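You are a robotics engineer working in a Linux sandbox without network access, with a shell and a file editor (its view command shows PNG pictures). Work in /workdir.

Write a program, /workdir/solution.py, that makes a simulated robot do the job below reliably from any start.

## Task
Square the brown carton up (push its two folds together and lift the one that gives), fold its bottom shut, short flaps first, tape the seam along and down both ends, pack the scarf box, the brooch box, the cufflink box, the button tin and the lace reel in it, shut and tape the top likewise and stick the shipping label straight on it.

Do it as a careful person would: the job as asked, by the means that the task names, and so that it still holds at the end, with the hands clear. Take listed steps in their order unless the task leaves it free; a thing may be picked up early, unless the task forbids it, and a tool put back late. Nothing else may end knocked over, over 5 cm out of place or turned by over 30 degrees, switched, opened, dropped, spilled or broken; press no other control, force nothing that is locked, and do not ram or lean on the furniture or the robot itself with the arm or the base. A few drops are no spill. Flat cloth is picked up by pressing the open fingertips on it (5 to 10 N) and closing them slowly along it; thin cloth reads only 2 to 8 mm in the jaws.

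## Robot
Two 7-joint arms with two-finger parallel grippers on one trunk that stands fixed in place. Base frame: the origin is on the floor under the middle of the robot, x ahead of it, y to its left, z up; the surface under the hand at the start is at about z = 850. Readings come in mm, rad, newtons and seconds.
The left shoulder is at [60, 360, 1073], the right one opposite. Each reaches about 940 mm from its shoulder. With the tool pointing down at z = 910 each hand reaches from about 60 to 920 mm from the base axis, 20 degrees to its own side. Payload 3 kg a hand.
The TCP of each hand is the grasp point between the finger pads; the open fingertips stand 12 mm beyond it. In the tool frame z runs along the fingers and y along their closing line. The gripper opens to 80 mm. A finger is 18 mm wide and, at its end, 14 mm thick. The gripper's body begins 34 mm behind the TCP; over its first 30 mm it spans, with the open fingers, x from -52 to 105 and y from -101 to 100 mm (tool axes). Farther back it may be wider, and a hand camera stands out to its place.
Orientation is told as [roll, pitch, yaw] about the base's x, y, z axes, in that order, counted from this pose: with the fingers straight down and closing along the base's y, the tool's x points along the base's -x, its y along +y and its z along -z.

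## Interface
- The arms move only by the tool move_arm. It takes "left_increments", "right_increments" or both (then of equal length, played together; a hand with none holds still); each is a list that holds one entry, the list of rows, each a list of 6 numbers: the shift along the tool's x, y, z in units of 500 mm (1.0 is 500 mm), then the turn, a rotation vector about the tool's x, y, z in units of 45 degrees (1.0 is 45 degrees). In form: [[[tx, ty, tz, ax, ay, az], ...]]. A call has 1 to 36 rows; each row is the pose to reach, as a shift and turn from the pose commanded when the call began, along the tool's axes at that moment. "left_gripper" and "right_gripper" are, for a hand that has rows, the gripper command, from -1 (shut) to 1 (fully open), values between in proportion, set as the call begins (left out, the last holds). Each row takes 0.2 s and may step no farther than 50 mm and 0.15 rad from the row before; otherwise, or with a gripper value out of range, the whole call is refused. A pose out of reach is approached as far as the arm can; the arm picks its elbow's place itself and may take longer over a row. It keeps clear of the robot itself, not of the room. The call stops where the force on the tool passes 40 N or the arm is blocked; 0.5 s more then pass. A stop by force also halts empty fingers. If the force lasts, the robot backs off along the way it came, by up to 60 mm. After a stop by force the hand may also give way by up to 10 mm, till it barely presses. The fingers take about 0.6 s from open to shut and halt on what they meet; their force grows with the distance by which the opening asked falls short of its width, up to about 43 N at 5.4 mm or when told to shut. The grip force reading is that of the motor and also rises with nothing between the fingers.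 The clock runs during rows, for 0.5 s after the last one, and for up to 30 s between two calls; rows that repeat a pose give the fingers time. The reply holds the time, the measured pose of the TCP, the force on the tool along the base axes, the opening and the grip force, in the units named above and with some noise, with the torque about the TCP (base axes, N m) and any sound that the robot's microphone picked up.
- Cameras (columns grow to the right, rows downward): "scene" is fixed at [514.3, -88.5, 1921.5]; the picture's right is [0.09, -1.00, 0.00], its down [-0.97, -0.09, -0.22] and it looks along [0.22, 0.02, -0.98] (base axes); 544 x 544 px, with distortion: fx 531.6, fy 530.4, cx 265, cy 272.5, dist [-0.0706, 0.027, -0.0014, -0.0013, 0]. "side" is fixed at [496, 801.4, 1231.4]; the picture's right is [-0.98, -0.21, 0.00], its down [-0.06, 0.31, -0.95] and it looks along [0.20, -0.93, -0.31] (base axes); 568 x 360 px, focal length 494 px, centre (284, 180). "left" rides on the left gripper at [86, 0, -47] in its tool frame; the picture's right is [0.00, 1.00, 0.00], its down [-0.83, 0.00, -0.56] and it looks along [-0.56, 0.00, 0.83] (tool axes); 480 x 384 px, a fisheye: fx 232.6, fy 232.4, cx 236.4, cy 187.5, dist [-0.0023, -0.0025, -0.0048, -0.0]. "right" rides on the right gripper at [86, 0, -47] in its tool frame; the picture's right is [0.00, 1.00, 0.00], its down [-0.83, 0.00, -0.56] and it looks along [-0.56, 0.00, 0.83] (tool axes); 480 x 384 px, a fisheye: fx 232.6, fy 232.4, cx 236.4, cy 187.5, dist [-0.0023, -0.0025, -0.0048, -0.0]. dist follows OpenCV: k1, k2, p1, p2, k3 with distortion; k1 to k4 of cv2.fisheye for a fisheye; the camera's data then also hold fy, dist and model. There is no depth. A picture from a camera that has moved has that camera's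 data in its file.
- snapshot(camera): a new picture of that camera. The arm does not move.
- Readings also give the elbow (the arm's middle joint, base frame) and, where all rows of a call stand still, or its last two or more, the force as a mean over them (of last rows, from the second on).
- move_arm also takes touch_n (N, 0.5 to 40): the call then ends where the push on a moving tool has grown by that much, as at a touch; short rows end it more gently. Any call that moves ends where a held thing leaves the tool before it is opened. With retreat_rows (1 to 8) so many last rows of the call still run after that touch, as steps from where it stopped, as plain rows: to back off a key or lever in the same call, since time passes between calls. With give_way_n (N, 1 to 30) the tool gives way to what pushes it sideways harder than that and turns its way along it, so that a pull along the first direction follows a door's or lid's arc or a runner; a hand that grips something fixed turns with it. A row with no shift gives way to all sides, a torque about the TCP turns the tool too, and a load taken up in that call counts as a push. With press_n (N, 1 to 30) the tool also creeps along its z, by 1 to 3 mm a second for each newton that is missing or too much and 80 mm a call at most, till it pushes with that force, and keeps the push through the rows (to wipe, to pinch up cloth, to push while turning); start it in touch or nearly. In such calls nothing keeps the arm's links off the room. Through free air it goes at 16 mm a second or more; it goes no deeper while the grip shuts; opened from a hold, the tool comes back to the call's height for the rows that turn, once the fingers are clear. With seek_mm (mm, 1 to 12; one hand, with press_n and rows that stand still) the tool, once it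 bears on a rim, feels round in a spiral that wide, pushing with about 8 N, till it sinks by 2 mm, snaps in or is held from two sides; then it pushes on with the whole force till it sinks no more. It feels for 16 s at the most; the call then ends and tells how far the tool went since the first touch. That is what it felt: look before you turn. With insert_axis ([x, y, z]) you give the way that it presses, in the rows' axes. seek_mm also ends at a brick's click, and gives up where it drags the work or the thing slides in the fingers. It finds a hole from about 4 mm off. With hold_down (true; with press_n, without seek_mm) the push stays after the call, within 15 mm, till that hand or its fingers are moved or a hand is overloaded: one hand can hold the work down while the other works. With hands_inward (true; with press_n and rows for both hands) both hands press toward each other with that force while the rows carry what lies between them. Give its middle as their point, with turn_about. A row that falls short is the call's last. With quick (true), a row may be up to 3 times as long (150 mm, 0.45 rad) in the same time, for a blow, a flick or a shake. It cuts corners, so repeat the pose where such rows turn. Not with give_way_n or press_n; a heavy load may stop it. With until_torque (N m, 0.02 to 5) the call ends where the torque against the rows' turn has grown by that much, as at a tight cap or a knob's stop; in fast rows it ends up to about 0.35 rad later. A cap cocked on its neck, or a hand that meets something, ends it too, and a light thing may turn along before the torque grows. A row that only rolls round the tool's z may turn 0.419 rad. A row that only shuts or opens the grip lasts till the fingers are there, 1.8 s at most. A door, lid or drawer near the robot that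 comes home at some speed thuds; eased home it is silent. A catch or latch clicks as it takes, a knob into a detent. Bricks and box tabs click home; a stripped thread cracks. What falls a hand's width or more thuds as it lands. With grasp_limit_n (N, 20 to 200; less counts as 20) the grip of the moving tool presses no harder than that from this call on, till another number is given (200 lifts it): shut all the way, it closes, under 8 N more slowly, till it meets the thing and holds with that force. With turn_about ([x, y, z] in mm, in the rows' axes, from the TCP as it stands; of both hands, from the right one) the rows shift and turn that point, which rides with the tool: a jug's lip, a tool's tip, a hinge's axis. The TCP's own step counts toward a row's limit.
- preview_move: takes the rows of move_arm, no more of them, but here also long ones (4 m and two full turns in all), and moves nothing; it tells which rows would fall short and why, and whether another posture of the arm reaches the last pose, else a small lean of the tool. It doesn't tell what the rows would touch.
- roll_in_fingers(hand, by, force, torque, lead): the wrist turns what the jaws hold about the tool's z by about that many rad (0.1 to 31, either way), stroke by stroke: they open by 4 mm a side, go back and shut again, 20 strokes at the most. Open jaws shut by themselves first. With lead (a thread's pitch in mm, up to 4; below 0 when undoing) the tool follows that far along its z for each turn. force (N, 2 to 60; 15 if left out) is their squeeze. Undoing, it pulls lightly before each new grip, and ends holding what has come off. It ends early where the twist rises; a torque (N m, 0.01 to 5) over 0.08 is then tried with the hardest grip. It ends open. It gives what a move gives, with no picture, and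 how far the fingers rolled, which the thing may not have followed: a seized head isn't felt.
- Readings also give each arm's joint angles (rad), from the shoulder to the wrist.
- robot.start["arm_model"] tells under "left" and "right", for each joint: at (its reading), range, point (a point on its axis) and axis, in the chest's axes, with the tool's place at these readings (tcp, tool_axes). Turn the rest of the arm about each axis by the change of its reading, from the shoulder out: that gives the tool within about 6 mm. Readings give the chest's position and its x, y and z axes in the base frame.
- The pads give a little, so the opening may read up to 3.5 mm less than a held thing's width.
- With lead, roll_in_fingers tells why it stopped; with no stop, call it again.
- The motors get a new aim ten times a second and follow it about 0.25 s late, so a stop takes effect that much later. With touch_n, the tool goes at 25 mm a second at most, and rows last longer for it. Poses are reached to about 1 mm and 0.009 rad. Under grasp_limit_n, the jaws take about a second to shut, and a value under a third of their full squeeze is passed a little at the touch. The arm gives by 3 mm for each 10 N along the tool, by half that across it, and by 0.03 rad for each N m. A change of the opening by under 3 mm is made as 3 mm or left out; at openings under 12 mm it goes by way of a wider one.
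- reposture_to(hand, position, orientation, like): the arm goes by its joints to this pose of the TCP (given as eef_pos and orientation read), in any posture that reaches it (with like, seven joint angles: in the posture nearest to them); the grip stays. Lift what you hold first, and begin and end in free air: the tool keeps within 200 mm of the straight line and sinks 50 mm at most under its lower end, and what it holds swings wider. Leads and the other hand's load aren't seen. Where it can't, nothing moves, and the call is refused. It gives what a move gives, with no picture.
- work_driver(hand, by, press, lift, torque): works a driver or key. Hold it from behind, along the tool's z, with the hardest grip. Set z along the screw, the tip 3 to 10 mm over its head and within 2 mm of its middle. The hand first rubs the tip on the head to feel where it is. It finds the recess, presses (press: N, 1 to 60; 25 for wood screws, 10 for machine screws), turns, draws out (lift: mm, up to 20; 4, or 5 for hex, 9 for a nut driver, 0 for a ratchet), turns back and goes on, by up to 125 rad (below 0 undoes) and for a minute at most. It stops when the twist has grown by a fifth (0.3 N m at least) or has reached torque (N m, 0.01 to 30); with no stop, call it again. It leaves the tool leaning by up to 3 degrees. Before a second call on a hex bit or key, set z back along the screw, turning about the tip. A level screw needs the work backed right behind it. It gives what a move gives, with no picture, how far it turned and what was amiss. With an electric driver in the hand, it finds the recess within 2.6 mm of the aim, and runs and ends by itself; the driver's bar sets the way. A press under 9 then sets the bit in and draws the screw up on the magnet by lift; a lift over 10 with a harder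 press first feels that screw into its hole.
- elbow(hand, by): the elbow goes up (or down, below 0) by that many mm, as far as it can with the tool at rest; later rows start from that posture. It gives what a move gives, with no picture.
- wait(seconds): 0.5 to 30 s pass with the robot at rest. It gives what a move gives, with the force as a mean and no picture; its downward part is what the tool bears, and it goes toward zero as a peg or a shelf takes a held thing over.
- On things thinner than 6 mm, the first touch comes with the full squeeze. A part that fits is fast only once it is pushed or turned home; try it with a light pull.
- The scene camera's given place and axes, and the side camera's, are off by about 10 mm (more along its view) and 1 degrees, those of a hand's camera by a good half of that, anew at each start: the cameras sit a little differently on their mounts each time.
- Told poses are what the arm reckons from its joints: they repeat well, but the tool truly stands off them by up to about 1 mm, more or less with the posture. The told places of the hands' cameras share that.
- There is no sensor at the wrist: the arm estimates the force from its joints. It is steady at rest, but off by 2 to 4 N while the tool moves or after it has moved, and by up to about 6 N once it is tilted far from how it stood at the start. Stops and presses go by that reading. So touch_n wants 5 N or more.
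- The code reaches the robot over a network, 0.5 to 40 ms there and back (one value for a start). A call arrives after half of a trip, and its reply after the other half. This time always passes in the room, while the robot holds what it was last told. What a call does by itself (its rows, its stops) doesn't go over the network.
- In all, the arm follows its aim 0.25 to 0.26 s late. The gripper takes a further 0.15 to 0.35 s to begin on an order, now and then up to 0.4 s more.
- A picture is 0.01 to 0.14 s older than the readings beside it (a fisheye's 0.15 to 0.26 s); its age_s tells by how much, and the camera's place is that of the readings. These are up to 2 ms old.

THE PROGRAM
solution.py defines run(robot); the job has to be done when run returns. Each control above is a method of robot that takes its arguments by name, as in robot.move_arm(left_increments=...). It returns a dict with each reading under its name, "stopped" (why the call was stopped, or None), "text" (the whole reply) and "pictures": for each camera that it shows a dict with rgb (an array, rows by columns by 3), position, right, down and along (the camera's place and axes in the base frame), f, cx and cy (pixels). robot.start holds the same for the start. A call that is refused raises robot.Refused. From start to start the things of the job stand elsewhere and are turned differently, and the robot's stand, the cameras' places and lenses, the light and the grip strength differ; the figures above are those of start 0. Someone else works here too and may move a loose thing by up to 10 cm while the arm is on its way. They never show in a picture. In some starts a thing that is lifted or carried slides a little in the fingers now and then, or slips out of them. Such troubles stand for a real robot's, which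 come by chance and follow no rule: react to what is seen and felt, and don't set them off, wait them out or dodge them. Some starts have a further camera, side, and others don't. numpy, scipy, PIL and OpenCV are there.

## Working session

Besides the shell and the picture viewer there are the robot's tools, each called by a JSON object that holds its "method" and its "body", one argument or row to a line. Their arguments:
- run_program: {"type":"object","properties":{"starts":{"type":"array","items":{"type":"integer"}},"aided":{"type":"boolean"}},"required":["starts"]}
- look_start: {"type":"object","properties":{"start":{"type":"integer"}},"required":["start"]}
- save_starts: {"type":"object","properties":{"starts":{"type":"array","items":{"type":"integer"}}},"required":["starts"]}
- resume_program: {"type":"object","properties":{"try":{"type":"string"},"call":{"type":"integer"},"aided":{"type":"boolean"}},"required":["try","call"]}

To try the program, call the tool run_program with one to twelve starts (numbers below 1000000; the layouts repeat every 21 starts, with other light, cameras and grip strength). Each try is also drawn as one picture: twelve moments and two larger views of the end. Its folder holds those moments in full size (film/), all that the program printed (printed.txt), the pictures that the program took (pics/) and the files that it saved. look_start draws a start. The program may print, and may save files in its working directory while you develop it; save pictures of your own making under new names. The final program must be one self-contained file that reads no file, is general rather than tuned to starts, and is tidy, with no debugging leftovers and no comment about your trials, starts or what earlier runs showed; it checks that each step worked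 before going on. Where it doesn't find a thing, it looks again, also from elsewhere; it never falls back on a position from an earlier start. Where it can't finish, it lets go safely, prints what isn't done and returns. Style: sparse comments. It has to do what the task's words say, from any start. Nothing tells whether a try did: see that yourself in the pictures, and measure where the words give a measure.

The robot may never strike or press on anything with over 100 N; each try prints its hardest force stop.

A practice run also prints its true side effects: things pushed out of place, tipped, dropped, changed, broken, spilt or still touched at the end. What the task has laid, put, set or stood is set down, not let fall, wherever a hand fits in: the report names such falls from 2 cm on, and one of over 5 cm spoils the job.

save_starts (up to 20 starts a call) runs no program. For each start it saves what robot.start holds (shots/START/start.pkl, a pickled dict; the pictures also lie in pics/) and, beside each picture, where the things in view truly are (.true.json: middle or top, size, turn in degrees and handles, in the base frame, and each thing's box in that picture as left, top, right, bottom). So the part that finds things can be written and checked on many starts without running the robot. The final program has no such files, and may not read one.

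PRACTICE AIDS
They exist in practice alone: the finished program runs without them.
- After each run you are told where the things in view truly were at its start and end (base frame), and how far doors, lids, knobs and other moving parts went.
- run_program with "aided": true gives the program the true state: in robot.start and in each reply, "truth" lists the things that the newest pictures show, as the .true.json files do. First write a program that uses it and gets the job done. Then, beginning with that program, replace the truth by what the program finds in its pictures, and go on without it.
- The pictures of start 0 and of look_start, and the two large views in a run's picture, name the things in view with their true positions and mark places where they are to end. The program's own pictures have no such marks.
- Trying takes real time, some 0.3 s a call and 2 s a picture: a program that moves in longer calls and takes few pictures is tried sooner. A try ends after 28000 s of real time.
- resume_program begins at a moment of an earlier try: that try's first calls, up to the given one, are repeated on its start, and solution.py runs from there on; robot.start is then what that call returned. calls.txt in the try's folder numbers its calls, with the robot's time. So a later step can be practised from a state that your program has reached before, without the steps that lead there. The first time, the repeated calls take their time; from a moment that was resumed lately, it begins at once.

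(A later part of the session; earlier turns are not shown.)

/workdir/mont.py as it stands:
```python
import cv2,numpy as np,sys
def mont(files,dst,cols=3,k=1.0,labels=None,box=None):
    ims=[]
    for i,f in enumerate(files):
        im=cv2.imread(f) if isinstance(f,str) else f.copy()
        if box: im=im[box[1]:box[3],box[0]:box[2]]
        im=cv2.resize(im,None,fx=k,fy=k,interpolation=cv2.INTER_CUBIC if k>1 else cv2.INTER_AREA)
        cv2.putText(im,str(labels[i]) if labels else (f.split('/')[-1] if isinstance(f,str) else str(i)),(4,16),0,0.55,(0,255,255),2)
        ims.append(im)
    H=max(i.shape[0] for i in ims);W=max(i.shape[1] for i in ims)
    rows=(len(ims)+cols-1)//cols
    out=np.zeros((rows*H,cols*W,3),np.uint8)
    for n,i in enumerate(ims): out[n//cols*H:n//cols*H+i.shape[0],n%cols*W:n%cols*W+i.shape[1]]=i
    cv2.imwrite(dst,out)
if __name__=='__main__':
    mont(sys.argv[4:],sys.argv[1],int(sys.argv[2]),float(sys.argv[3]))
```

{"method": "run_program", "body": {
  "starts": [70,71,72,73,74,75,76,77,78,79,80,81]
}}

```text
start 70: the program ran to its end; ended at 842 s after 414 calls; force stops 0; side effects: none; picture: runs/088_start70/film.png
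truly, at the start (base frame, mm): brown carton middle [714.0, 26.0, 852.0], turned -82.0 degrees; scarf box middle [653.0, 274.0, 872.0], turned 89.0 degrees; brown carton inside top [670.0, 19.0, 928.0], turned -82.0 degrees; brooch box middle [737.0, 224.0, 871.0], turned 89.0 degrees; cufflink box middle [739.0, 320.0, 873.0], turned 89.0 degrees; button tin middle [820.0, 223.0, 873.0], turned 89.0 degrees; lace reel middle [822.0, 319.0, 873.0], turned 89.0 degrees; shipping label middle [880.0, -329.0, 925.0], turned -89.0 degrees; brown carton back bottom flap middle [648.0, -136.0, 861.0], turned to 0.0 degrees (shut 90.0, open 0.0); brown carton right bottom flap middle [658.0, -170.0, 854.0], turned to -0.0 degrees (shut 90.0, open 0.0); order board middle [738.0, 272.0, 854.0], turned 89.0 degrees; brown carton front bottom flap middle [626.0, 13.0, 852.0], turned to 0.1 degrees (shut 90.0, open 0.0); brown carton back wall middle [736.0, -122.0, 861.0], turned to 178.0 degrees (shut 90.0, open 0.0); brown carton right wall middle [742.0, -157.0, 854.0], turned to 2.0 degrees (shut 90.0, open 0.0); brown carton left bottom flap middle [625.0, 48.0, 858.0], turned to 0.0 degrees (shut 90.0, open 0.0); skein middle [680.0, 560.0, 867.0], turned 110.0 degrees
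truly, at the end (base frame, mm): brown carton middle [667.0, -113.0, 902.0], turned 173.0 degrees; scarf box middle [673.0, -57.0, 868.0], turned 83.0 degrees; brown carton inside top [676.0, -37.0, 858.0], turned 173.0 degrees; brooch box middle [670.0, -84.0, 895.0], turned 83.0 degrees; cufflink box middle [676.0, -26.0, 897.0], turned 173.0 degrees; button tin middle [669.0, -84.0, 923.0], turned 91.0 degrees; lace reel middle [676.0, -27.0, 927.0], turned 120.0 degrees; shipping label middle [666.0, -63.0, 955.0], turned -98.0 degrees; brown carton back top flap middle [679.0, 2.0, 953.0], turned to 90.2 degrees (shut 90.0, open 0.0); order board middle [738.0, 272.0, 854.0], turned 89.0 degrees; brown carton back wall middle [683.0, 40.0, 903.0], turned to 90.9 degrees (shut 90.0, open 0.0); brown carton front top flap middle [671.0, -75.0, 953.0], turned to 90.2 degrees (shut 90.0, open 0.0); brown carton right top flap middle [602.0, -27.0, 949.0], turned to 89.9 degrees (shut 90.0, open 0.0); brown carton left top flap middle [748.0, -46.0, 949.0], turned to 89.9 degrees (shut 90.0, open 0.0); brown carton back bottom flap middle [679.0, 2.0, 852.0], turned to 89.9 degrees (shut 90.0, open 0.0); brown carton right wall middle [564.0, -23.0, 903.0], turned to 89.1 degrees (shut 90.0, open 0.0)
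truly, parts that move: brown carton back bottom flap turns from 90 (shut) to 0 (open) degrees: 0 at the start, -68.4 to 90.3 on the way, 89.9 at the end; brown carton right bottom flap turns from 90 (shut) to 0 (open) degrees: -0 at the start, -0 to 123.8 on the way, 89.7 at the end; brown carton front bottom flap turns from 90 (shut) to 0 (open) degrees: 0.1 at the start, -67.7 to 90.3 on the way, 89.9 at the end; brown carton back wall turns from 90 (shut) to 0 (open) degrees: 178 at the start, 45 to 178 on the way, 90.9 at the end; brown carton right wall turns from 90 (shut) to 0 (open) degrees: 2 at the start, 2 to 135 on the way, 89.1 at the end; brown carton left bottom flap turns from 90 (shut) to 0 (open) degrees: 0 at the start, -0.1 to 114.4 on the way, 89.7 at the end; brown carton left wall turns from 90 (shut) to 0 (open) degrees: 2 at the start, 2 to 135 on the way, 89.1 at the end; brown carton left top flap turns from 90 (shut) to 0 (open) degrees: 0 at the start, 0 to 120.6 on the way, 89.9 at the end
The carton is packed, taped and labelled.

start 71: the program ran to its end; ended at 618 s after 312 calls; force stops 0; side effects: cufflink box was let fall 4 cm into its place; picture: runs/088_start71/film.png
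truly, at the start (base frame, mm): brown carton middle [720.0, 5.0, 852.0], turned -90.0 degrees; scarf box middle [885.0, 260.0, 872.0], turned -90.0 degrees; brown carton inside top [675.0, 5.0, 928.0], turned -90.0 degrees; brooch box middle [800.0, 308.0, 871.0], turned -90.0 degrees; cufflink box middle [800.0, 212.0, 873.0], turned -90.0 degrees; button tin middle [717.0, 308.0, 873.0], turned -90.0 degrees; lace reel middle [717.0, 212.0, 873.0], turned -90.0 degrees; shipping label middle [884.0, -332.0, 925.0], turned -90.0 degrees; brown carton back bottom flap middle [631.0, -145.0, 861.0], turned to 0.0 degrees (shut 90.0, open 0.0); brown carton right bottom flap middle [635.0, -180.0, 854.0], turned to -0.0 degrees (shut 90.0, open 0.0); brown carton front bottom flap middle [631.0, 5.0, 852.0], turned to 0.0 degrees (shut 90.0, open 0.0); brown carton left bottom flap middle [635.0, 40.0, 858.0], turned to 0.0 degrees (shut 90.0, open 0.0); brown carton back wall middle [720.0, -145.0, 861.0], turned to 178.0 degrees (shut 90.0, open 0.0); brown carton left wall middle [720.0, 40.0, 858.0], turned to 2.0 degrees (shut 90.0, open 0.0); brown carton back top flap middle [809.0, -145.0, 861.0], turned to 0.0 degrees (shut 90.0, open 0.0); brown carton front top flap middle [809.0, 5.0, 852.0], turned to 0.0 degrees (shut 90.0, open 0.0)
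truly, at the end (base frame, mm): brown carton middle [640.0, -109.0, 902.0], turned 157.0 degrees; scarf box middle [663.0, -51.0, 868.0], turned -113.0 degrees; brown carton inside top [670.0, -38.0, 858.0], turned 157.0 degrees; brooch box middle [654.0, -79.0, 895.0], turned -113.0 degrees; cufflink box middle [772.0, 191.0, 885.0], turned -96.0 degrees; button tin middle [718.0, 308.0, 873.0], turned -90.0 degrees; lace reel middle [721.0, 242.0, 873.0], turned -89.0 degrees; shipping label middle [884.0, -332.0, 925.0], turned -90.0 degrees; brown carton back top flap middle [707.0, 56.0, 983.0], turned to -40.1 degrees (shut 90.0, open 0.0); order board middle [801.0, 260.0, 854.0], turned -90.0 degrees; brown carton back wall middle [698.0, 33.0, 903.0], turned to 91.0 degrees (shut 90.0, open 0.0); brown carton front top flap middle [628.0, -136.0, 977.0], turned to -50.5 degrees (shut 90.0, open 0.0); brown carton left top flap middle [772.0, -82.0, 988.0], turned to 0.0 degrees (shut 90.0, open 0.0); brown carton right top flap middle [566.0, 6.0, 988.0], turned to 0.3 degrees (shut 90.0, open 0.0); brown carton back bottom flap middle [683.0, -2.0, 852.0], turned to 89.8 degrees (shut 90.0, open 0.0); brown carton left wall middle [772.0, -81.0, 903.0], turned to 89.0 degrees (shut 90.0, open 0.0)
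truly, parts that move: brown carton back bottom flap turns from 90 (shut) to 0 (open) degrees: 0 at the start, -68.4 to 90.3 on the way, 89.8 at the end; brown carton right bottom flap turns from 90 (shut) to 0 (open) degrees: -0 at the start, -0 to 125.5 on the way, 89.7 at the end; brown carton front bottom flap turns from 90 (shut) to 0 (open) degrees: 0 at the start, -67.6 to 90.2 on the way, 89.8 at the end; brown carton left bottom flap turns from 90 (shut) to 0 (open) degrees: 0 at the start, -0.2 to 116.3 on the way, 89.7 at the end; brown carton back wall turns from 90 (shut) to 0 (open) degrees: 178 at the start, 45 to 178 on the way, 91 at the end; brown carton left wall turns from 90 (shut) to 0 (open) degrees: 2 at the start, 2 to 135 on the way, 89 at the end; brown carton back top flap turns from 90 (shut) to 0 (open) degrees: 0 at the start, -80.9 to 1.8 on the way, -40.1 at the end; brown carton front top flap turns from 90 (shut) to 0 (open) degrees: 0 at the start, -104.7 to 2.6 on the way, -50.5 at the end
Stopped: the cufflink box can't be carried
Not done: pack the things, fold its top shut, tape its top, stick the label on

start 72: the program ran to its end; ended at 849 s after 414 calls; force stops 0; side effects: none; picture: runs/088_start72/film.png
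truly, at the start (base frame, mm): brown carton middle [711.0, -20.0, 852.0], turned -101.0 degrees; scarf box middle [885.0, 260.0, 872.0], turned -90.0 degrees; brown carton inside top [667.0, -12.0, 928.0], turned -101.0 degrees; brooch box middle [800.0, 308.0, 871.0], turned -90.0 degrees; cufflink box middle [800.0, 212.0, 873.0], turned -90.0 degrees; button tin middle [717.0, 308.0, 873.0], turned -90.0 degrees; lace reel middle [717.0, 212.0, 873.0], turned -90.0 degrees; shipping label middle [902.0, -324.0, 925.0], turned -95.0 degrees; brown carton back bottom flap middle [595.0, -150.0, 861.0], turned to 0.0 degrees (shut 90.0, open 0.0); brown carton right bottom flap middle [592.0, -185.0, 854.0], turned to -0.0 degrees (shut 90.0, open 0.0); brown carton back wall middle [682.0, -167.0, 861.0], turned to 178.0 degrees (shut 90.0, open 0.0); brown carton front bottom flap middle [624.0, -3.0, 852.0], turned to 0.0 degrees (shut 90.0, open 0.0); brown carton left bottom flap middle [634.0, 31.0, 858.0], turned to 0.0 degrees (shut 90.0, open 0.0); brown carton left wall middle [718.0, 14.0, 858.0], turned to 2.0 degrees (shut 90.0, open 0.0); brown carton back top flap middle [769.0, -184.0, 861.0], turned to 0.0 degrees (shut 90.0, open 0.0); brown carton front top flap middle [798.0, -37.0, 852.0], turned to 0.0 degrees (shut 90.0, open 0.0)
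truly, at the end (base frame, mm): brown carton middle [659.0, -116.0, 902.0], turned 170.0 degrees; scarf box middle [667.0, -58.0, 868.0], turned -100.0 degrees; brown carton inside top [672.0, -41.0, 858.0], turned 170.0 degrees; brooch box middle [666.0, -87.0, 895.0], turned -100.0 degrees; cufflink box middle [676.0, -29.0, 897.0], turned -10.0 degrees; button tin middle [666.0, -84.0, 923.0], turned -50.0 degrees; lace reel middle [676.0, -30.0, 927.0], turned -60.0 degrees; shipping label middle [662.0, -67.0, 955.0], turned -100.0 degrees; brown carton back top flap middle [678.0, -2.0, 953.0], turned to 90.2 degrees (shut 90.0, open 0.0); brown carton back wall middle [685.0, 35.0, 903.0], turned to 90.6 degrees (shut 90.0, open 0.0); order board middle [800.0, 260.0, 854.0], turned -90.0 degrees; brown carton front top flap middle [665.0, -79.0, 953.0], turned to 90.2 degrees (shut 90.0, open 0.0); brown carton right top flap middle [599.0, -27.0, 949.0], turned to 89.9 degrees (shut 90.0, open 0.0); brown carton left top flap middle [744.0, -54.0, 949.0], turned to 89.9 degrees (shut 90.0, open 0.0); brown carton back bottom flap middle [678.0, -2.0, 852.0], turned to 89.9 degrees (shut 90.0, open 0.0); brown carton right wall middle [562.0, -20.0, 903.0], turned to 89.4 degrees (shut 90.0, open 0.0)
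truly, parts that move: brown carton back bottom flap turns from 90 (shut) to 0 (open) degrees: 0 at the start, -68.4 to 90.3 on the way, 89.9 at the end; brown carton right bottom flap turns from 90 (shut) to 0 (open) degrees: -0 at the start, -0 to 121.3 on the way, 89.7 at the end; brown carton back wall turns from 90 (shut) to 0 (open) degrees: 178 at the start, 45 to 178 on the way, 90.6 at the end; brown carton front bottom flap turns from 90 (shut) to 0 (open) degrees: 0 at the start, -67.9 to 90.3 on the way, 89.9 at the end; brown carton left bottom flap turns from 90 (shut) to 0 (open) degrees: 0 at the start, -0.6 to 116.1 on the way, 89.7 at the end; brown carton left wall turns from 90 (shut) to 0 (open) degrees: 2 at the start, 2 to 135 on the way, 89.4 at the end; brown carton back top flap turns from 90 (shut) to 0 (open) degrees: 0 at the start, -82.6 to 90.3 on the way, 90.2 at the end; brown carton front top flap turns from 90 (shut) to 0 (open) degrees: 0 at the start, -104.3 to 90.3 on the way, 90.2 at the end
The carton is packed, taped and labelled.

start 73: the program ran to its end; ended at 814 s after 406 calls; force stops 0; side effects: none; picture: runs/088_start73/film.png
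truly, at the start (base frame, mm): brown carton middle [683.0, 20.0, 852.0], turned -92.0 degrees; scarf box middle [885.0, 260.0, 872.0], turned -90.0 degrees; brown carton inside top [638.0, 22.0, 928.0], turned -92.0 degrees; brooch box middle [800.0, 308.0, 871.0], turned -90.0 degrees; cufflink box middle [800.0, 212.0, 873.0], turned -90.0 degrees; button tin middle [717.0, 308.0, 873.0], turned -90.0 degrees; lace reel middle [717.0, 212.0, 873.0], turned -90.0 degrees; shipping label middle [843.0, -321.0, 925.0], turned -87.0 degrees; brown carton back bottom flap middle [589.0, -127.0, 861.0], turned to 0.0 degrees (shut 90.0, open 0.0); brown carton back wall middle [678.0, -130.0, 861.0], turned to 178.0 degrees (shut 90.0, open 0.0); brown carton right bottom flap middle [591.0, -162.0, 854.0], turned to -0.0 degrees (shut 90.0, open 0.0); brown carton back top flap middle [766.0, -133.0, 861.0], turned to 0.0 degrees (shut 90.0, open 0.0); brown carton front bottom flap middle [594.0, 23.0, 852.0], turned to 0.0 degrees (shut 90.0, open 0.0); brown carton left bottom flap middle [599.0, 58.0, 858.0], turned to 0.0 degrees (shut 90.0, open 0.0); brown carton left wall middle [684.0, 55.0, 858.0], turned to 2.0 degrees (shut 90.0, open 0.0); brown carton front top flap middle [771.0, 17.0, 852.0], turned to 0.0 degrees (shut 90.0, open 0.0)
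truly, at the end (base frame, mm): brown carton middle [672.0, -111.0, 902.0], turned 174.0 degrees; scarf box middle [675.0, -51.0, 868.0], turned -97.0 degrees; brown carton inside top [680.0, -34.0, 858.0], turned 174.0 degrees; brooch box middle [676.0, -80.0, 895.0], turned -96.0 degrees; cufflink box middle [683.0, -25.0, 897.0], turned -6.0 degrees; button tin middle [675.0, -79.0, 923.0], turned -46.0 degrees; lace reel middle [682.0, -24.0, 927.0], turned -57.0 degrees; shipping label middle [678.0, -61.0, 955.0], turned -96.0 degrees; brown carton back top flap middle [682.0, 4.0, 953.0], turned to 90.2 degrees (shut 90.0, open 0.0); brown carton back wall middle [686.0, 42.0, 903.0], turned to 90.8 degrees (shut 90.0, open 0.0); order board middle [802.0, 260.0, 854.0], turned -90.0 degrees; brown carton front top flap middle [676.0, -73.0, 953.0], turned to 90.2 degrees (shut 90.0, open 0.0); brown carton right top flap middle [606.0, -26.0, 949.0], turned to 89.9 degrees (shut 90.0, open 0.0); brown carton left top flap middle [752.0, -43.0, 949.0], turned to 89.9 degrees (shut 90.0, open 0.0); brown carton right wall middle [568.0, -22.0, 903.0], turned to 89.2 degrees (shut 90.0, open 0.0); brown carton back bottom flap middle [682.0, 4.0, 852.0], turned to 89.9 degrees (shut 90.0, open 0.0)
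truly, parts that move: brown carton back bottom flap turns from 90 (shut) to 0 (open) degrees: 0 at the start, -67.9 to 90.3 on the way, 89.9 at the end; brown carton back wall turns from 90 (shut) to 0 (open) degrees: 178 at the start, 45 to 178 on the way, 90.8 at the end; brown carton right bottom flap turns from 90 (shut) to 0 (open) degrees: -0 at the start, -0 to 119.7 on the way, 89.7 at the end; brown carton back top flap turns from 90 (shut) to 0 (open) degrees: 0 at the start, -82.8 to 90.3 on the way, 90.2 at the end; brown carton front bottom flap turns from 90 (shut) to 0 (open) degrees: 0 at the start, -67.9 to 90.3 on the way, 89.9 at the end; brown carton left bottom flap turns from 90 (shut) to 0 (open) degrees: 0 at the start, -0.1 to 111.6 on the way, 89.7 at the end; brown carton left wall turns from 90 (shut) to 0 (open) degrees: 2 at the start, 2 to 135 on the way, 89.2 at the end; brown carton front top flap turns from 90 (shut) to 0 (open) degrees: 0 at the start, -104.3 to 90.3 on the way, 90.2 at the end
The carton is packed, taped and labelled.

start 74: the program ran to its end; ended at 833 s after 407 calls; force stops 0; side effects: none; picture: runs/088_start74/film.png
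truly, at the start (base frame, mm): brown carton middle [730.0, -5.0, 852.0], turned -97.0 degrees; scarf box middle [708.0, 193.0, 872.0], turned 163.0 degrees; brown carton inside top [686.0, 0.0, 928.0], turned -97.0 degrees; brooch box middle [778.0, 261.0, 871.0], turned 163.0 degrees; cufflink box middle [687.0, 288.0, 873.0], turned 163.0 degrees; button tin middle [803.0, 340.0, 873.0], turned 163.0 degrees; lace reel middle [711.0, 368.0, 873.0], turned 163.0 degrees; shipping label middle [904.0, -316.0, 925.0], turned -90.0 degrees; brown carton back bottom flap middle [624.0, -143.0, 861.0], turned to 0.0 degrees (shut 90.0, open 0.0); brown carton right bottom flap middle [623.0, -178.0, 854.0], turned to -0.0 degrees (shut 90.0, open 0.0); brown carton front bottom flap middle [642.0, 6.0, 852.0], turned to 0.0 degrees (shut 90.0, open 0.0); brown carton left bottom flap middle [650.0, 40.0, 858.0], turned to 0.0 degrees (shut 90.0, open 0.0); brown carton back wall middle [712.0, -154.0, 861.0], turned to 178.0 degrees (shut 90.0, open 0.0); brown carton left wall middle [734.0, 30.0, 858.0], turned to 2.0 degrees (shut 90.0, open 0.0); order board middle [733.0, 274.0, 854.0], turned 163.0 degrees; brown carton back top flap middle [800.0, -165.0, 861.0], turned to 0.0 degrees (shut 90.0, open 0.0)
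truly, at the end (base frame, mm): brown carton middle [657.0, -114.0, 902.0], turned 170.0 degrees; scarf box middle [667.0, -51.0, 868.0], turned -100.0 degrees; brown carton inside top [670.0, -38.0, 858.0], turned 170.0 degrees; brooch box middle [662.0, -83.0, 895.0], turned 170.0 degrees; cufflink box middle [672.0, -27.0, 897.0], turned 170.0 degrees; button tin middle [663.0, -82.0, 923.0], turned -177.0 degrees; lace reel middle [672.0, -26.0, 927.0], turned -167.0 degrees; shipping label middle [660.0, -64.0, 955.0], turned -100.0 degrees; brown carton back top flap middle [674.0, 0.0, 953.0], turned to 90.2 degrees (shut 90.0, open 0.0); order board middle [733.0, 275.0, 854.0], turned 163.0 degrees; brown carton back wall middle [681.0, 38.0, 903.0], turned to 90.9 degrees (shut 90.0, open 0.0); brown carton front top flap middle [663.0, -76.0, 953.0], turned to 90.2 degrees (shut 90.0, open 0.0); brown carton left top flap middle [741.0, -51.0, 949.0], turned to 89.9 degrees (shut 90.0, open 0.0); brown carton right top flap middle [596.0, -25.0, 949.0], turned to 89.9 degrees (shut 90.0, open 0.0); brown carton back bottom flap middle [674.0, 0.0, 852.0], turned to 89.9 degrees (shut 90.0, open 0.0); brown carton left wall middle [779.0, -57.0, 903.0], turned to 89.1 degrees (shut 90.0, open 0.0)
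truly, parts that move: brown carton back bottom flap turns from 90 (shut) to 0 (open) degrees: 0 at the start, -68.3 to 90.3 on the way, 89.9 at the end; brown carton right bottom flap turns from 90 (shut) to 0 (open) degrees: -0 at the start, -0 to 123.6 on the way, 89.7 at the end; brown carton front bottom flap turns from 90 (shut) to 0 (open) degrees: 0 at the start, -68.2 to 90.3 on the way, 89.9 at the end; brown carton left bottom flap turns from 90 (shut) to 0 (open) degrees: 0 at the start, -0.6 to 114.3 on the way, 89.7 at the end; brown carton back wall turns from 90 (shut) to 0 (open) degrees: 178 at the start, 45 to 178 on the way, 90.9 at the end; brown carton left wall turns from 90 (shut) to 0 (open) degrees: 2 at the start, 2 to 135 on the way, 89.1 at the end; brown carton back top flap turns from 90 (shut) to 0 (open) degrees: 0 at the start, -81.9 to 90.3 on the way, 90.2 at the end; brown carton left top flap turns from 90 (shut) to 0 (open) degrees: 0 at the start, 0 to 119.9 on the way, 89.9 at the end
The carton is packed, taped and labelled.

start 75: the program ran to its end; ended at 838 s after 413 calls; force stops 0; side effects: none; picture: runs/088_start75/film.png
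truly, at the start (base frame, mm): brown carton middle [721.0, -29.0, 852.0], turned -92.0 degrees; scarf box middle [840.0, 250.0, 872.0], turned -87.0 degrees; brown carton inside top [676.0, -27.0, 928.0], turned -92.0 degrees; brooch box middle [752.0, 293.0, 871.0], turned -87.0 degrees; cufflink box middle [758.0, 197.0, 873.0], turned -87.0 degrees; button tin middle [669.0, 288.0, 873.0], turned -87.0 degrees; lace reel middle [675.0, 193.0, 873.0], turned -87.0 degrees; shipping label middle [944.0, -378.0, 925.0], turned -90.0 degrees; brown carton back bottom flap middle [626.0, -175.0, 861.0], turned to 0.0 degrees (shut 90.0, open 0.0); brown carton back wall middle [714.0, -179.0, 861.0], turned to 178.0 degrees (shut 90.0, open 0.0); brown carton right bottom flap middle [628.0, -210.0, 854.0], turned to -0.0 degrees (shut 90.0, open 0.0); brown carton front bottom flap middle [632.0, -25.0, 852.0], turned to 0.0 degrees (shut 90.0, open 0.0); brown carton left bottom flap middle [637.0, 10.0, 858.0], turned to 0.0 degrees (shut 90.0, open 0.0); brown carton back top flap middle [803.0, -182.0, 861.0], turned to 0.0 degrees (shut 90.0, open 0.0); brown carton left wall middle [722.0, 6.0, 858.0], turned to 2.0 degrees (shut 90.0, open 0.0); skein middle [730.0, 510.0, 867.0], turned 110.0 degrees
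truly, at the end (base frame, mm): brown carton middle [680.0, -115.0, 902.0], turned 171.0 degrees; scarf box middle [690.0, -57.0, 868.0], turned -99.0 degrees; brown carton inside top [692.0, -39.0, 858.0], turned 171.0 degrees; brooch box middle [686.0, -83.0, 895.0], turned -100.0 degrees; cufflink box middle [695.0, -28.0, 897.0], turned -9.0 degrees; button tin middle [685.0, -84.0, 923.0], turned -47.0 degrees; lace reel middle [694.0, -28.0, 927.0], turned -56.0 degrees; shipping label middle [684.0, -66.0, 955.0], turned -99.0 degrees; brown carton back top flap middle [696.0, -1.0, 953.0], turned to 90.2 degrees (shut 90.0, open 0.0); order board middle [755.0, 245.0, 854.0], turned -87.0 degrees; brown carton back wall middle [702.0, 37.0, 903.0], turned to 90.8 degrees (shut 90.0, open 0.0); brown carton right top flap middle [618.0, -27.0, 949.0], turned to 89.9 degrees (shut 90.0, open 0.0); brown carton left top flap middle [764.0, -51.0, 949.0], turned to 89.9 degrees (shut 90.0, open 0.0); brown carton front top flap middle [686.0, -77.0, 953.0], turned to 90.2 degrees (shut 90.0, open 0.0); brown carton back bottom flap middle [696.0, 0.0, 852.0], turned to 89.8 degrees (shut 90.0, open 0.0); brown carton right wall middle [581.0, -21.0, 903.0], turned to 89.2 degrees (shut 90.0, open 0.0)
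truly, parts that move: brown carton back bottom flap turns from 90 (shut) to 0 (open) degrees: 0 at the start, -67.6 to 90.3 on the way, 89.8 at the end; brown carton back wall turns from 90 (shut) to 0 (open) degrees: 178 at the start, 45 to 178 on the way, 90.8 at the end; brown carton right bottom flap turns from 90 (shut) to 0 (open) degrees: -0 at the start, -0 to 123.2 on the way, 89.7 at the end; brown carton front bottom flap turns from 90 (shut) to 0 (open) degrees: 0 at the start, -67.9 to 90.3 on the way, 89.8 at the end; brown carton left bottom flap turns from 90 (shut) to 0 (open) degrees: 0 at the start, -0.4 to 115.5 on the way, 89.7 at the end; brown carton back top flap turns from 90 (shut) to 0 (open) degrees: 0 at the start, -83.1 to 90.3 on the way, 90.2 at the end; brown carton left wall turns from 90 (shut) to 0 (open) degrees: 2 at the start, 2 to 135 on the way, 89.2 at the end; brown carton left top flap turns from 90 (shut) to 0 (open) degrees: 0 at the start, -0.1 to 120.9 on the way, 89.9 at the end
The carton is packed, taped and labelled.

start 76: the program ran to its end; ended at 828 s after 408 calls; force stops 0; side effects: none; picture: runs/088_start76/film.png
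truly, at the start (base frame, mm): brown carton middle [667.0, 2.0, 852.0], turned -81.0 degrees; scarf box middle [645.0, 241.0, 872.0], turned 100.0 degrees; brown carton inside top [623.0, -5.0, 928.0], turned -81.0 degrees; brooch box middle [736.0, 208.0, 871.0], turned 100.0 degrees; cufflink box middle [720.0, 302.0, 873.0], turned 100.0 degrees; button tin middle [818.0, 222.0, 873.0], turned 100.0 degrees; lace reel middle [802.0, 316.0, 873.0], turned 100.0 degrees; shipping label middle [897.0, -321.0, 925.0], turned -92.0 degrees; brown carton back bottom flap middle [604.0, -160.0, 861.0], turned to 0.0 degrees (shut 90.0, open 0.0); brown carton right bottom flap middle [614.0, -194.0, 854.0], turned to -0.0 degrees (shut 90.0, open 0.0); brown carton back wall middle [692.0, -146.0, 861.0], turned to 178.0 degrees (shut 90.0, open 0.0); brown carton right wall middle [698.0, -180.0, 854.0], turned to 2.0 degrees (shut 90.0, open 0.0); brown carton front bottom flap middle [580.0, -12.0, 852.0], turned to 0.0 degrees (shut 90.0, open 0.0); brown carton left bottom flap middle [578.0, 23.0, 858.0], turned to 0.0 degrees (shut 90.0, open 0.0); brown carton back top flap middle [780.0, -131.0, 861.0], turned to 0.0 degrees (shut 90.0, open 0.0); brown carton right top flap middle [781.0, -166.0, 854.0], turned to -0.0 degrees (shut 90.0, open 0.0)
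truly, at the end (base frame, mm): brown carton middle [659.0, -118.0, 902.0], turned 170.0 degrees; scarf box middle [668.0, -59.0, 868.0], turned 81.0 degrees; brown carton inside top [672.0, -43.0, 858.0], turned 170.0 degrees; brooch box middle [661.0, -88.0, 895.0], turned 80.0 degrees; cufflink box middle [670.0, -34.0, 897.0], turned 171.0 degrees; button tin middle [662.0, -87.0, 923.0], turned 100.0 degrees; lace reel middle [671.0, -33.0, 927.0], turned 130.0 degrees; shipping label middle [662.0, -71.0, 955.0], turned -100.0 degrees; brown carton back top flap middle [676.0, -4.0, 953.0], turned to 90.2 degrees (shut 90.0, open 0.0); order board middle [728.0, 255.0, 854.0], turned 100.0 degrees; brown carton back wall middle [683.0, 33.0, 903.0], turned to 90.8 degrees (shut 90.0, open 0.0); brown carton front top flap middle [665.0, -81.0, 953.0], turned to 90.2 degrees (shut 90.0, open 0.0); brown carton right top flap middle [598.0, -30.0, 949.0], turned to 89.9 degrees (shut 90.0, open 0.0); brown carton left top flap middle [743.0, -55.0, 949.0], turned to 89.9 degrees (shut 90.0, open 0.0); brown carton right wall middle [561.0, -24.0, 903.0], turned to 89.2 degrees (shut 90.0, open 0.0); brown carton back bottom flap middle [676.0, -4.0, 852.0], turned to 89.9 degrees (shut 90.0, open 0.0)
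truly, parts that move: brown carton back bottom flap turns from 90 (shut) to 0 (open) degrees: 0 at the start, -68.2 to 90.3 on the way, 89.9 at the end; brown carton right bottom flap turns from 90 (shut) to 0 (open) degrees: -0 at the start, -0 to 121 on the way, 89.7 at the end; brown carton back wall turns from 90 (shut) to 0 (open) degrees: 178 at the start, 45 to 178 on the way, 90.8 at the end; brown carton right wall turns from 90 (shut) to 0 (open) degrees: 2 at the start, 2 to 135 on the way, 89.2 at the end; brown carton front bottom flap turns from 90 (shut) to 0 (open) degrees: 0 at the start, -67.6 to 90.3 on the way, 89.9 at the end; brown carton left bottom flap turns from 90 (shut) to 0 (open) degrees: 0 at the start, -0.5 to 110.6 on the way, 89.7 at the end; brown carton back top flap turns from 90 (shut) to 0 (open) degrees: 0 at the start, -83.2 to 90.3 on the way, 90.2 at the end; brown carton right top flap turns from 90 (shut) to 0 (open) degrees: -0 at the start, -0 to 121.6 on the way, 89.9 at the end
The carton is packed, taped and labelled.

start 77: the program ran to its end; ended at 837 s after 410 calls; force stops 0; side effects: none; picture: runs/088_start77/film.png
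truly, at the start (base frame, mm): brown carton middle [693.0, -78.0, 852.0], turned -82.0 degrees; scarf box middle [742.0, 167.0, 872.0], turned -165.0 degrees; brown carton inside top [649.0, -84.0, 928.0], turned -82.0 degrees; brooch box middle [766.0, 262.0, 871.0], turned -165.0 degrees; cufflink box middle [674.0, 236.0, 873.0], turned -165.0 degrees; button tin middle [744.0, 342.0, 873.0], turned -165.0 degrees; lace reel middle [652.0, 316.0, 873.0], turned -165.0 degrees; shipping label middle [884.0, -432.0, 925.0], turned -90.0 degrees; brown carton back bottom flap middle [625.0, -238.0, 861.0], turned to 0.0 degrees (shut 90.0, open 0.0); brown carton front bottom flap middle [605.0, -90.0, 852.0], turned to 0.0 degrees (shut 90.0, open 0.0); brown carton left bottom flap middle [604.0, -55.0, 858.0], turned to 0.0 degrees (shut 90.0, open 0.0); brown carton right bottom flap middle [633.0, -273.0, 854.0], turned to -0.0 degrees (shut 90.0, open 0.0); brown carton back wall middle [713.0, -227.0, 861.0], turned to 178.0 degrees (shut 90.0, open 0.0); brown carton left wall middle [688.0, -43.0, 858.0], turned to 2.0 degrees (shut 90.0, open 0.0); brown carton right wall middle [718.0, -262.0, 854.0], turned to 2.0 degrees (shut 90.0, open 0.0); order board middle [720.0, 249.0, 854.0], turned -165.0 degrees
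truly, at the end (base frame, mm): brown carton middle [658.0, -117.0, 902.0], turned 170.0 degrees; scarf box middle [668.0, -59.0, 868.0], turned -100.0 degrees; brown carton inside top [672.0, -41.0, 858.0], turned 170.0 degrees; brooch box middle [666.0, -87.0, 895.0], turned -9.0 degrees; cufflink box middle [675.0, -33.0, 897.0], turned -100.0 degrees; button tin middle [666.0, -87.0, 923.0], turned -124.0 degrees; lace reel middle [674.0, -33.0, 927.0], turned -134.0 degrees; shipping label middle [662.0, -67.0, 955.0], turned -101.0 degrees; brown carton back top flap middle [677.0, -3.0, 953.0], turned to 90.2 degrees (shut 90.0, open 0.0); order board middle [720.0, 249.0, 854.0], turned -165.0 degrees; brown carton back wall middle [684.0, 35.0, 903.0], turned to 90.7 degrees (shut 90.0, open 0.0); brown carton front top flap middle [665.0, -79.0, 953.0], turned to 90.2 degrees (shut 90.0, open 0.0); brown carton right top flap middle [599.0, -28.0, 949.0], turned to 89.9 degrees (shut 90.0, open 0.0); brown carton left top flap middle [744.0, -54.0, 949.0], turned to 89.9 degrees (shut 90.0, open 0.0); skein middle [680.0, 460.0, 867.0], turned 110.0 degrees; brown carton back bottom flap middle [677.0, -2.0, 852.0], turned to 89.9 degrees (shut 90.0, open 0.0)
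truly, parts that move: brown carton back bottom flap turns from 90 (shut) to 0 (open) degrees: 0 at the start, -68.1 to 90.3 on the way, 89.9 at the end; brown carton front bottom flap turns from 90 (shut) to 0 (open) degrees: 0 at the start, -67.9 to 90.3 on the way, 89.9 at the end; brown carton left bottom flap turns from 90 (shut) to 0 (open) degrees: 0 at the start, -0.1 to 114.3 on the way, 89.7 at the end; brown carton right bottom flap turns from 90 (shut) to 0 (open) degrees: -0 at the start, -0 to 123.1 on the way, 89.7 at the end; brown carton back wall turns from 90 (shut) to 0 (open) degrees: 178 at the start, 45 to 178 on the way, 90.7 at the end; brown carton left wall turns from 90 (shut) to 0 (open) degrees: 2 at the start, 2 to 135 on the way, 89.3 at the end; brown carton right wall turns from 90 (shut) to 0 (open) degrees: 2 at the start, 2 to 135 on the way, 89.3 at the end; brown carton back top flap turns from 90 (shut) to 0 (open) degrees: 0 at the start, -79 to 90.3 on the way, 90.2 at the end
The carton is packed, taped and labelled.

start 78: the program ran to its end; ended at 846 s after 414 calls; force stops 0; side effects: none; picture: runs/088_start78/film.png
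truly, at the start (base frame, mm): brown carton middle [746.0, 73.0, 852.0], turned -109.0 degrees; scarf box middle [885.0, 310.0, 872.0], turned -90.0 degrees; brown carton inside top [704.0, 87.0, 928.0], turned -109.0 degrees; brooch box middle [800.0, 358.0, 871.0], turned -90.0 degrees; cufflink box middle [800.0, 262.0, 873.0], turned -90.0 degrees; button tin middle [717.0, 358.0, 873.0], turned -90.0 degrees; lace reel middle [717.0, 262.0, 873.0], turned -90.0 degrees; shipping label middle [894.0, -270.0, 925.0], turned -98.0 degrees; brown carton back bottom flap middle [613.0, -39.0, 861.0], turned to 0.0 degrees (shut 90.0, open 0.0); brown carton back wall middle [696.0, -69.0, 861.0], turned to 178.0 degrees (shut 90.0, open 0.0); brown carton back top flap middle [780.0, -98.0, 861.0], turned to 0.0 degrees (shut 90.0, open 0.0); skein middle [680.0, 610.0, 867.0], turned 110.0 degrees; brown carton front bottom flap middle [662.0, 102.0, 852.0], turned to 0.0 degrees (shut 90.0, open 0.0); red tape gun middle [751.0, -395.0, 879.0], turned 0.0 degrees; brown carton left bottom flap middle [677.0, 134.0, 858.0], turned to 0.0 degrees (shut 90.0, open 0.0); order board middle [800.0, 310.0, 854.0], turned -90.0 degrees
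truly, at the end (base frame, mm): brown carton middle [658.0, -115.0, 902.0], turned 169.0 degrees; scarf box middle [659.0, -57.0, 868.0], turned -103.0 degrees; brown carton inside top [672.0, -40.0, 858.0], turned 169.0 degrees; brooch box middle [657.0, -86.0, 895.0], turned -101.0 degrees; cufflink box middle [669.0, -27.0, 897.0], turned -12.0 degrees; button tin middle [659.0, -81.0, 923.0], turned -51.0 degrees; lace reel middle [669.0, -28.0, 927.0], turned -61.0 degrees; shipping label middle [664.0, -69.0, 955.0], turned -100.0 degrees; brown carton back top flap middle [678.0, -2.0, 953.0], turned to 90.2 degrees (shut 90.0, open 0.0); brown carton back wall middle [685.0, 36.0, 903.0], turned to 90.6 degrees (shut 90.0, open 0.0); order board middle [800.0, 310.0, 854.0], turned -90.0 degrees; brown carton front top flap middle [665.0, -78.0, 953.0], turned to 90.2 degrees (shut 90.0, open 0.0); brown carton right top flap middle [599.0, -26.0, 949.0], turned to 89.9 degrees (shut 90.0, open 0.0); brown carton left top flap middle [744.0, -54.0, 949.0], turned to 89.9 degrees (shut 90.0, open 0.0); brown carton back bottom flap middle [678.0, -2.0, 852.0], turned to 89.9 degrees (shut 90.0, open 0.0); brown carton right wall middle [562.0, -19.0, 903.0], turned to 89.4 degrees (shut 90.0, open 0.0)
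truly, parts that move: brown carton back bottom flap turns from 90 (shut) to 0 (open) degrees: 0 at the start, -67.8 to 90.3 on the way, 89.9 at the end; brown carton back wall turns from 90 (shut) to 0 (open) degrees: 178 at the start, 45 to 178 on the way, 90.6 at the end; brown carton back top flap turns from 90 (shut) to 0 (open) degrees: 0 at the start, -73.7 to 90.3 on the way, 90.2 at the end; brown carton front bottom flap turns from 90 (shut) to 0 (open) degrees: 0 at the start, -67.8 to 90.3 on the way, 89.9 at the end; brown carton left bottom flap turns from 90 (shut) to 0 (open) degrees: 0 at the start, -1.1 to 113.7 on the way, 89.7 at the end; brown carton left wall turns from 90 (shut) to 0 (open) degrees: 2 at the start, 2 to 135 on the way, 89.4 at the end; brown carton left top flap turns from 90 (shut) to 0 (open) degrees: 0 at the start, 0 to 118.3 on the way, 89.9 at the end; brown carton front top flap turns from 90 (shut) to 0 (open) degrees: 0 at the start, -106.6 to 90.3 on the way, 90.2 at the end
The carton is packed, taped and labelled.

start 79: the program ran to its end; ended at 844 s after 408 calls; force stops 0; side effects: none; picture: runs/088_start79/film.png
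truly, at the start (base frame, mm): brown carton middle [675.0, 57.0, 852.0], turned -94.0 degrees; scarf box middle [614.0, 379.0, 872.0], turned 85.0 degrees; brown carton inside top [631.0, 61.0, 928.0], turned -94.0 degrees; brooch box middle [695.0, 325.0, 871.0], turned 85.0 degrees; cufflink box middle [703.0, 420.0, 873.0], turned 85.0 degrees; button tin middle [778.0, 318.0, 873.0], turned 85.0 degrees; lace reel middle [786.0, 414.0, 873.0], turned 85.0 degrees; shipping label middle [861.0, -274.0, 925.0], turned -87.0 degrees; brown carton back wall middle [665.0, -92.0, 861.0], turned to 178.0 degrees (shut 90.0, open 0.0); brown carton back bottom flap middle [576.0, -86.0, 861.0], turned to 0.0 degrees (shut 90.0, open 0.0); brown carton right bottom flap middle [577.0, -121.0, 854.0], turned to -0.0 degrees (shut 90.0, open 0.0); brown carton back top flap middle [753.0, -98.0, 861.0], turned to 0.0 degrees (shut 90.0, open 0.0); brown carton front bottom flap middle [587.0, 64.0, 852.0], turned to 0.0 degrees (shut 90.0, open 0.0); brown carton left wall middle [678.0, 92.0, 858.0], turned to 2.0 degrees (shut 90.0, open 0.0); brown carton left bottom flap middle [593.0, 98.0, 858.0], turned to 0.0 degrees (shut 90.0, open 0.0); order board middle [699.0, 373.0, 854.0], turned 85.0 degrees
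truly, at the end (base frame, mm): brown carton middle [658.0, -114.0, 902.0], turned 170.0 degrees; scarf box middle [670.0, -58.0, 868.0], turned 81.0 degrees; brown carton inside top [672.0, -39.0, 858.0], turned 170.0 degrees; brooch box middle [666.0, -87.0, 895.0], turned -99.0 degrees; cufflink box middle [674.0, -29.0, 897.0], turned 170.0 degrees; button tin middle [665.0, -87.0, 923.0], turned 106.0 degrees; lace reel middle [674.0, -30.0, 927.0], turned 115.0 degrees; shipping label middle [663.0, -64.0, 955.0], turned -100.0 degrees; brown carton back top flap middle [677.0, 0.0, 953.0], turned to 90.2 degrees (shut 90.0, open 0.0); brown carton back wall middle [684.0, 37.0, 903.0], turned to 90.5 degrees (shut 90.0, open 0.0); brown carton front top flap middle [665.0, -77.0, 953.0], turned to 90.2 degrees (shut 90.0, open 0.0); order board middle [699.0, 373.0, 854.0], turned 85.0 degrees; brown carton right top flap middle [599.0, -25.0, 949.0], turned to 89.9 degrees (shut 90.0, open 0.0); brown carton left top flap middle [744.0, -52.0, 949.0], turned to 89.9 degrees (shut 90.0, open 0.0); brown carton back bottom flap middle [677.0, 0.0, 852.0], turned to 89.9 degrees (shut 90.0, open 0.0); brown carton right wall middle [561.0, -18.0, 903.0], turned to 89.5 degrees (shut 90.0, open 0.0)
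truly, parts that move: brown carton back wall turns from 90 (shut) to 0 (open) degrees: 178 at the start, 45 to 178 on the way, 90.5 at the end; brown carton back bottom flap turns from 90 (shut) to 0 (open) degrees: 0 at the start, -68.2 to 90.3 on the way, 89.9 at the end; brown carton right bottom flap turns from 90 (shut) to 0 (open) degrees: -0 at the start, -0 to 118.9 on the way, 89.7 at the end; brown carton back top flap turns from 90 (shut) to 0 (open) degrees: 0 at the start, -81.8 to 90.3 on the way, 90.2 at the end; brown carton front bottom flap turns from 90 (shut) to 0 (open) degrees: 0 at the start, -67.4 to 90.3 on the way, 89.9 at the end; brown carton left wall turns from 90 (shut) to 0 (open) degrees: 2 at the start, 2 to 135 on the way, 89.5 at the end; brown carton left bottom flap turns from 90 (shut) to 0 (open) degrees: 0 at the start, -0.3 to 111.7 on the way, 89.7 at the end; brown carton front top flap turns from 90 (shut) to 0 (open) degrees: 0 at the start, -105.8 to 90.3 on the way, 90.2 at the end
The carton is packed, taped and labelled.

start 80: the program ran to its end; ended at 826 s after 414 calls; force stops 0; side effects: none; picture: runs/088_start80/film.png
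truly, at the start (base frame, mm): brown carton middle [687.0, 13.0, 852.0], turned -84.0 degrees; scarf box middle [637.0, 273.0, 872.0], turned 83.0 degrees; brown carton inside top [643.0, 8.0, 928.0], turned -84.0 degrees; brooch box middle [716.0, 215.0, 871.0], turned 83.0 degrees; cufflink box middle [728.0, 310.0, 873.0], turned 83.0 degrees; button tin middle [798.0, 204.0, 873.0], turned 83.0 degrees; lace reel middle [810.0, 299.0, 873.0], turned 83.0 degrees; shipping label middle [910.0, -327.0, 925.0], turned -87.0 degrees; brown carton right bottom flap middle [623.0, -180.0, 854.0], turned to -0.0 degrees (shut 90.0, open 0.0); brown carton back bottom flap middle [615.0, -146.0, 861.0], turned to 0.0 degrees (shut 90.0, open 0.0); brown carton right wall middle [707.0, -171.0, 854.0], turned to 2.0 degrees (shut 90.0, open 0.0); brown carton back wall middle [703.0, -136.0, 861.0], turned to 178.0 degrees (shut 90.0, open 0.0); order board middle [722.0, 262.0, 854.0], turned 83.0 degrees; brown carton right top flap middle [792.0, -162.0, 854.0], turned to -0.0 degrees (shut 90.0, open 0.0); brown carton back top flap middle [792.0, -126.0, 861.0], turned to 0.0 degrees (shut 90.0, open 0.0); red tape gun middle [751.0, -444.0, 879.0], turned 0.0 degrees
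truly, at the end (base frame, mm): brown carton middle [658.0, -115.0, 902.0], turned 170.0 degrees; scarf box middle [670.0, -57.0, 868.0], turned 80.0 degrees; brown carton inside top [671.0, -39.0, 858.0], turned 170.0 degrees; brooch box middle [665.0, -86.0, 895.0], turned 81.0 degrees; cufflink box middle [674.0, -29.0, 897.0], turned 80.0 degrees; button tin middle [665.0, -85.0, 923.0], turned 103.0 degrees; lace reel middle [674.0, -29.0, 927.0], turned 113.0 degrees; shipping label middle [669.0, -67.0, 955.0], turned -100.0 degrees; brown carton back top flap middle [676.0, -1.0, 953.0], turned to 90.2 degrees (shut 90.0, open 0.0); order board middle [722.0, 262.0, 854.0], turned 83.0 degrees; brown carton back wall middle [683.0, 36.0, 903.0], turned to 90.7 degrees (shut 90.0, open 0.0); brown carton front top flap middle [665.0, -78.0, 953.0], turned to 90.2 degrees (shut 90.0, open 0.0); brown carton left top flap middle [743.0, -53.0, 949.0], turned to 89.9 degrees (shut 90.0, open 0.0); brown carton right top flap middle [598.0, -26.0, 949.0], turned to 89.9 degrees (shut 90.0, open 0.0); brown carton back bottom flap middle [677.0, -1.0, 852.0], turned to 89.8 degrees (shut 90.0, open 0.0); brown carton right wall middle [560.0, -20.0, 903.0], turned to 89.3 degrees (shut 90.0, open 0.0)
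truly, parts that move: brown carton right bottom flap turns from 90 (shut) to 0 (open) degrees: -0 at the start, -0 to 123.5 on the way, 89.7 at the end; brown carton back bottom flap turns from 90 (shut) to 0 (open) degrees: 0 at the start, -68.3 to 90.3 on the way, 89.8 at the end; brown carton right wall turns from 90 (shut) to 0 (open) degrees: 2 at the start, 2 to 135 on the way, 89.3 at the end; brown carton back wall turns from 90 (shut) to 0 (open) degrees: 178 at the start, 45 to 178 on the way, 90.7 at the end; brown carton right top flap turns from 90 (shut) to 0 (open) degrees: -0 at the start, -0 to 119.2 on the way, 89.9 at the end; brown carton back top flap turns from 90 (shut) to 0 (open) degrees: 0 at the start, -82.3 to 90.3 on the way, 90.2 at the end; brown carton left wall turns from 90 (shut) to 0 (open) degrees: 2 at the start, 2 to 135 on the way, 89.3 at the end; brown carton left bottom flap turns from 90 (shut) to 0 (open) degrees: 0 at the start, -0.2 to 113.9 on the way, 89.7 at the end
The carton is packed, taped and labelled.

start 81: the program ran to its end; ended at 841 s after 421 calls; force stops 0; side effects: none; picture: runs/088_start81/film.png
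truly, at the start (base frame, mm): brown carton middle [710.0, -34.0, 852.0], turned -69.0 degrees; scarf box middle [698.0, 203.0, 872.0], turned 169.0 degrees; brown carton inside top [668.0, -50.0, 928.0], turned -69.0 degrees; brooch box middle [761.0, 277.0, 871.0], turned 169.0 degrees; cufflink box middle [667.0, 296.0, 873.0], turned 169.0 degrees; button tin middle [777.0, 359.0, 873.0], turned 169.0 degrees; lace reel middle [683.0, 377.0, 873.0], turned 169.0 degrees; shipping label middle [903.0, -323.0, 925.0], turned -95.0 degrees; brown carton back bottom flap middle [681.0, -206.0, 861.0], turned to 0.0 degrees (shut 90.0, open 0.0); brown carton right bottom flap middle [698.0, -237.0, 854.0], turned to -0.0 degrees (shut 90.0, open 0.0); brown carton back wall middle [764.0, -174.0, 861.0], turned to 178.0 degrees (shut 90.0, open 0.0); brown carton front bottom flap middle [627.0, -66.0, 852.0], turned to 0.0 degrees (shut 90.0, open 0.0); brown carton left bottom flap middle [618.0, -32.0, 858.0], turned to 0.0 degrees (shut 90.0, open 0.0); brown carton left wall middle [697.0, -1.0, 858.0], turned to 2.0 degrees (shut 90.0, open 0.0); brown carton back top flap middle [847.0, -142.0, 861.0], turned to 0.0 degrees (shut 90.0, open 0.0); brown carton front top flap middle [792.0, -2.0, 852.0], turned to 0.0 degrees (shut 90.0, open 0.0)
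truly, at the end (base frame, mm): brown carton middle [659.0, -117.0, 902.0], turned 170.0 degrees; scarf box middle [671.0, -60.0, 868.0], turned -99.0 degrees; brown carton inside top [672.0, -41.0, 858.0], turned 170.0 degrees; brooch box middle [666.0, -87.0, 895.0], turned 171.0 degrees; cufflink box middle [675.0, -31.0, 897.0], turned 171.0 degrees; button tin middle [665.0, -87.0, 923.0], turned -170.0 degrees; lace reel middle [674.0, -33.0, 927.0], turned -159.0 degrees; shipping label middle [663.0, -68.0, 955.0], turned -100.0 degrees; brown carton back top flap middle [677.0, -3.0, 953.0], turned to 90.2 degrees (shut 90.0, open 0.0); order board middle [714.0, 286.0, 854.0], turned 169.0 degrees; brown carton back wall middle [683.0, 35.0, 903.0], turned to 90.8 degrees (shut 90.0, open 0.0); brown carton front top flap middle [665.0, -79.0, 953.0], turned to 90.2 degrees (shut 90.0, open 0.0); brown carton right top flap middle [598.0, -28.0, 949.0], turned to 89.9 degrees (shut 90.0, open 0.0); brown carton left top flap middle [743.0, -54.0, 949.0], turned to 89.9 degrees (shut 90.0, open 0.0); brown carton back bottom flap middle [677.0, -3.0, 852.0], turned to 89.8 degrees (shut 90.0, open 0.0); brown carton right wall middle [561.0, -22.0, 903.0], turned to 89.2 degrees (shut 90.0, open 0.0)
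truly, parts that move: brown carton back bottom flap turns from 90 (shut) to 0 (open) degrees: 0 at the start, -67.9 to 90.3 on the way, 89.8 at the end; brown carton right bottom flap turns from 90 (shut) to 0 (open) degrees: -0 at the start, -0 to 118.5 on the way, 89.7 at the end; brown carton back wall turns from 90 (shut) to 0 (open) degrees: 178 at the start, 45 to 178 on the way, 90.8 at the end; brown carton front bottom flap turns from 90 (shut) to 0 (open) degrees: 0 at the start, -67.7 to 90.3 on the way, 89.8 at the end; brown carton left bottom flap turns from 90 (shut) to 0 (open) degrees: 0 at the start, -0.3 to 113.2 on the way, 89.7 at the end; brown carton left wall turns from 90 (shut) to 0 (open) degrees: 2 at the start, 2 to 135 on the way, 89.2 at the end; brown carton back top flap turns from 90 (shut) to 0 (open) degrees: 0 at the start, -83 to 90.3 on the way, 90.2 at the end; brown carton front top flap turns from 90 (shut) to 0 (open) degrees: 0 at the start, -104.4 to 90.3 on the way, 90.2 at the end
The carton is packed, taped and labelled.
```

```bash
cd /workdir; ls runs/088_start71/pics/*.png | tail -22 | tr '\n' ' '; sed -n '262,312p' runs/088_start71/calls.txt | tr '\n' ';'; python3 mont.py v/a.png 4 1 $(ls runs/088_start71/pics/*_left.png | tail -16)
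```

```text
runs/088_start71/pics/224_right.png runs/088_start71/pics/234_left.png runs/088_start71/pics/237_left.png runs/088_start71/pics/246_left.png runs/088_start71/pics/248_left.png runs/088_start71/pics/251_left.png runs/088_start71/pics/260_left.png runs/088_start71/pics/262_left.png runs/088_start71/pics/266_left.png runs/088_start71/pics/272_left.png runs/088_start71/pics/274_left.png runs/088_start71/pics/277_left.png runs/088_start71/pics/281_left.png runs/088_start71/pics/284_left.png runs/088_start71/pics/290_left.png runs/088_start71/pics/293_left.png runs/088_start71/pics/297_left.png runs/088_start71/pics/305_left.png runs/088_start71/pics/312_left.png runs/088_start71/pics/319_left.png runs/088_start71/pics/327_left.png runs/088_start71/pics/334_left.png 262 538.2 s snapshot;263 539.7 s move_arm;264 541.8 s move_arm;265 544.4 s move_arm;266 546.1 s move_arm;267 547.0 s move_arm;268 550.9 s move_arm;269 550.9 s snapshot;270 552.2 s move_arm;271 554.3 s move_arm;272 556.8 s move_arm;273 558.5 s move_arm;274 559.6 s move_arm;275 563.4 s move_arm;276 563.4 s snapshot;277 564.6 s move_arm;278 566.7 s move_arm;279 569.2 s move_arm;280 570.9 s move_arm;281 571.8 s move_arm;282 575.6 s move_arm;283 575.6 s snapshot;284 577.2 s move_arm;285 579.3 s move_arm;286 581.6 s move_arm;287 583.5 s move_arm;288 584.4 s move_arm;289 588.2 s move_arm;290 588.2 s snapshot;291 589.3 s move_arm;292 591.4 s move_arm;293 593.7 s move_arm;294 595.6 s move_arm;295 596.5 s move_arm;296 597.5 s move_arm;297 599.2 s move_arm;298 604.6 s move_arm;299 606.3 s move_arm;300 608.2 s move_arm;301 609.0 s move_arm;302 609.7 s move_arm;303 610.4 s move_arm;304 611.2 s move_arm;305 612.0 s move_arm;306 612.8 s move_arm;307 613.5 s move_arm;308 614.4 s move_arm;309 615.3 s move_arm;310 616.1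 s move_arm;311 616.8 s move_arm;312 617.5 s move_arm;
```

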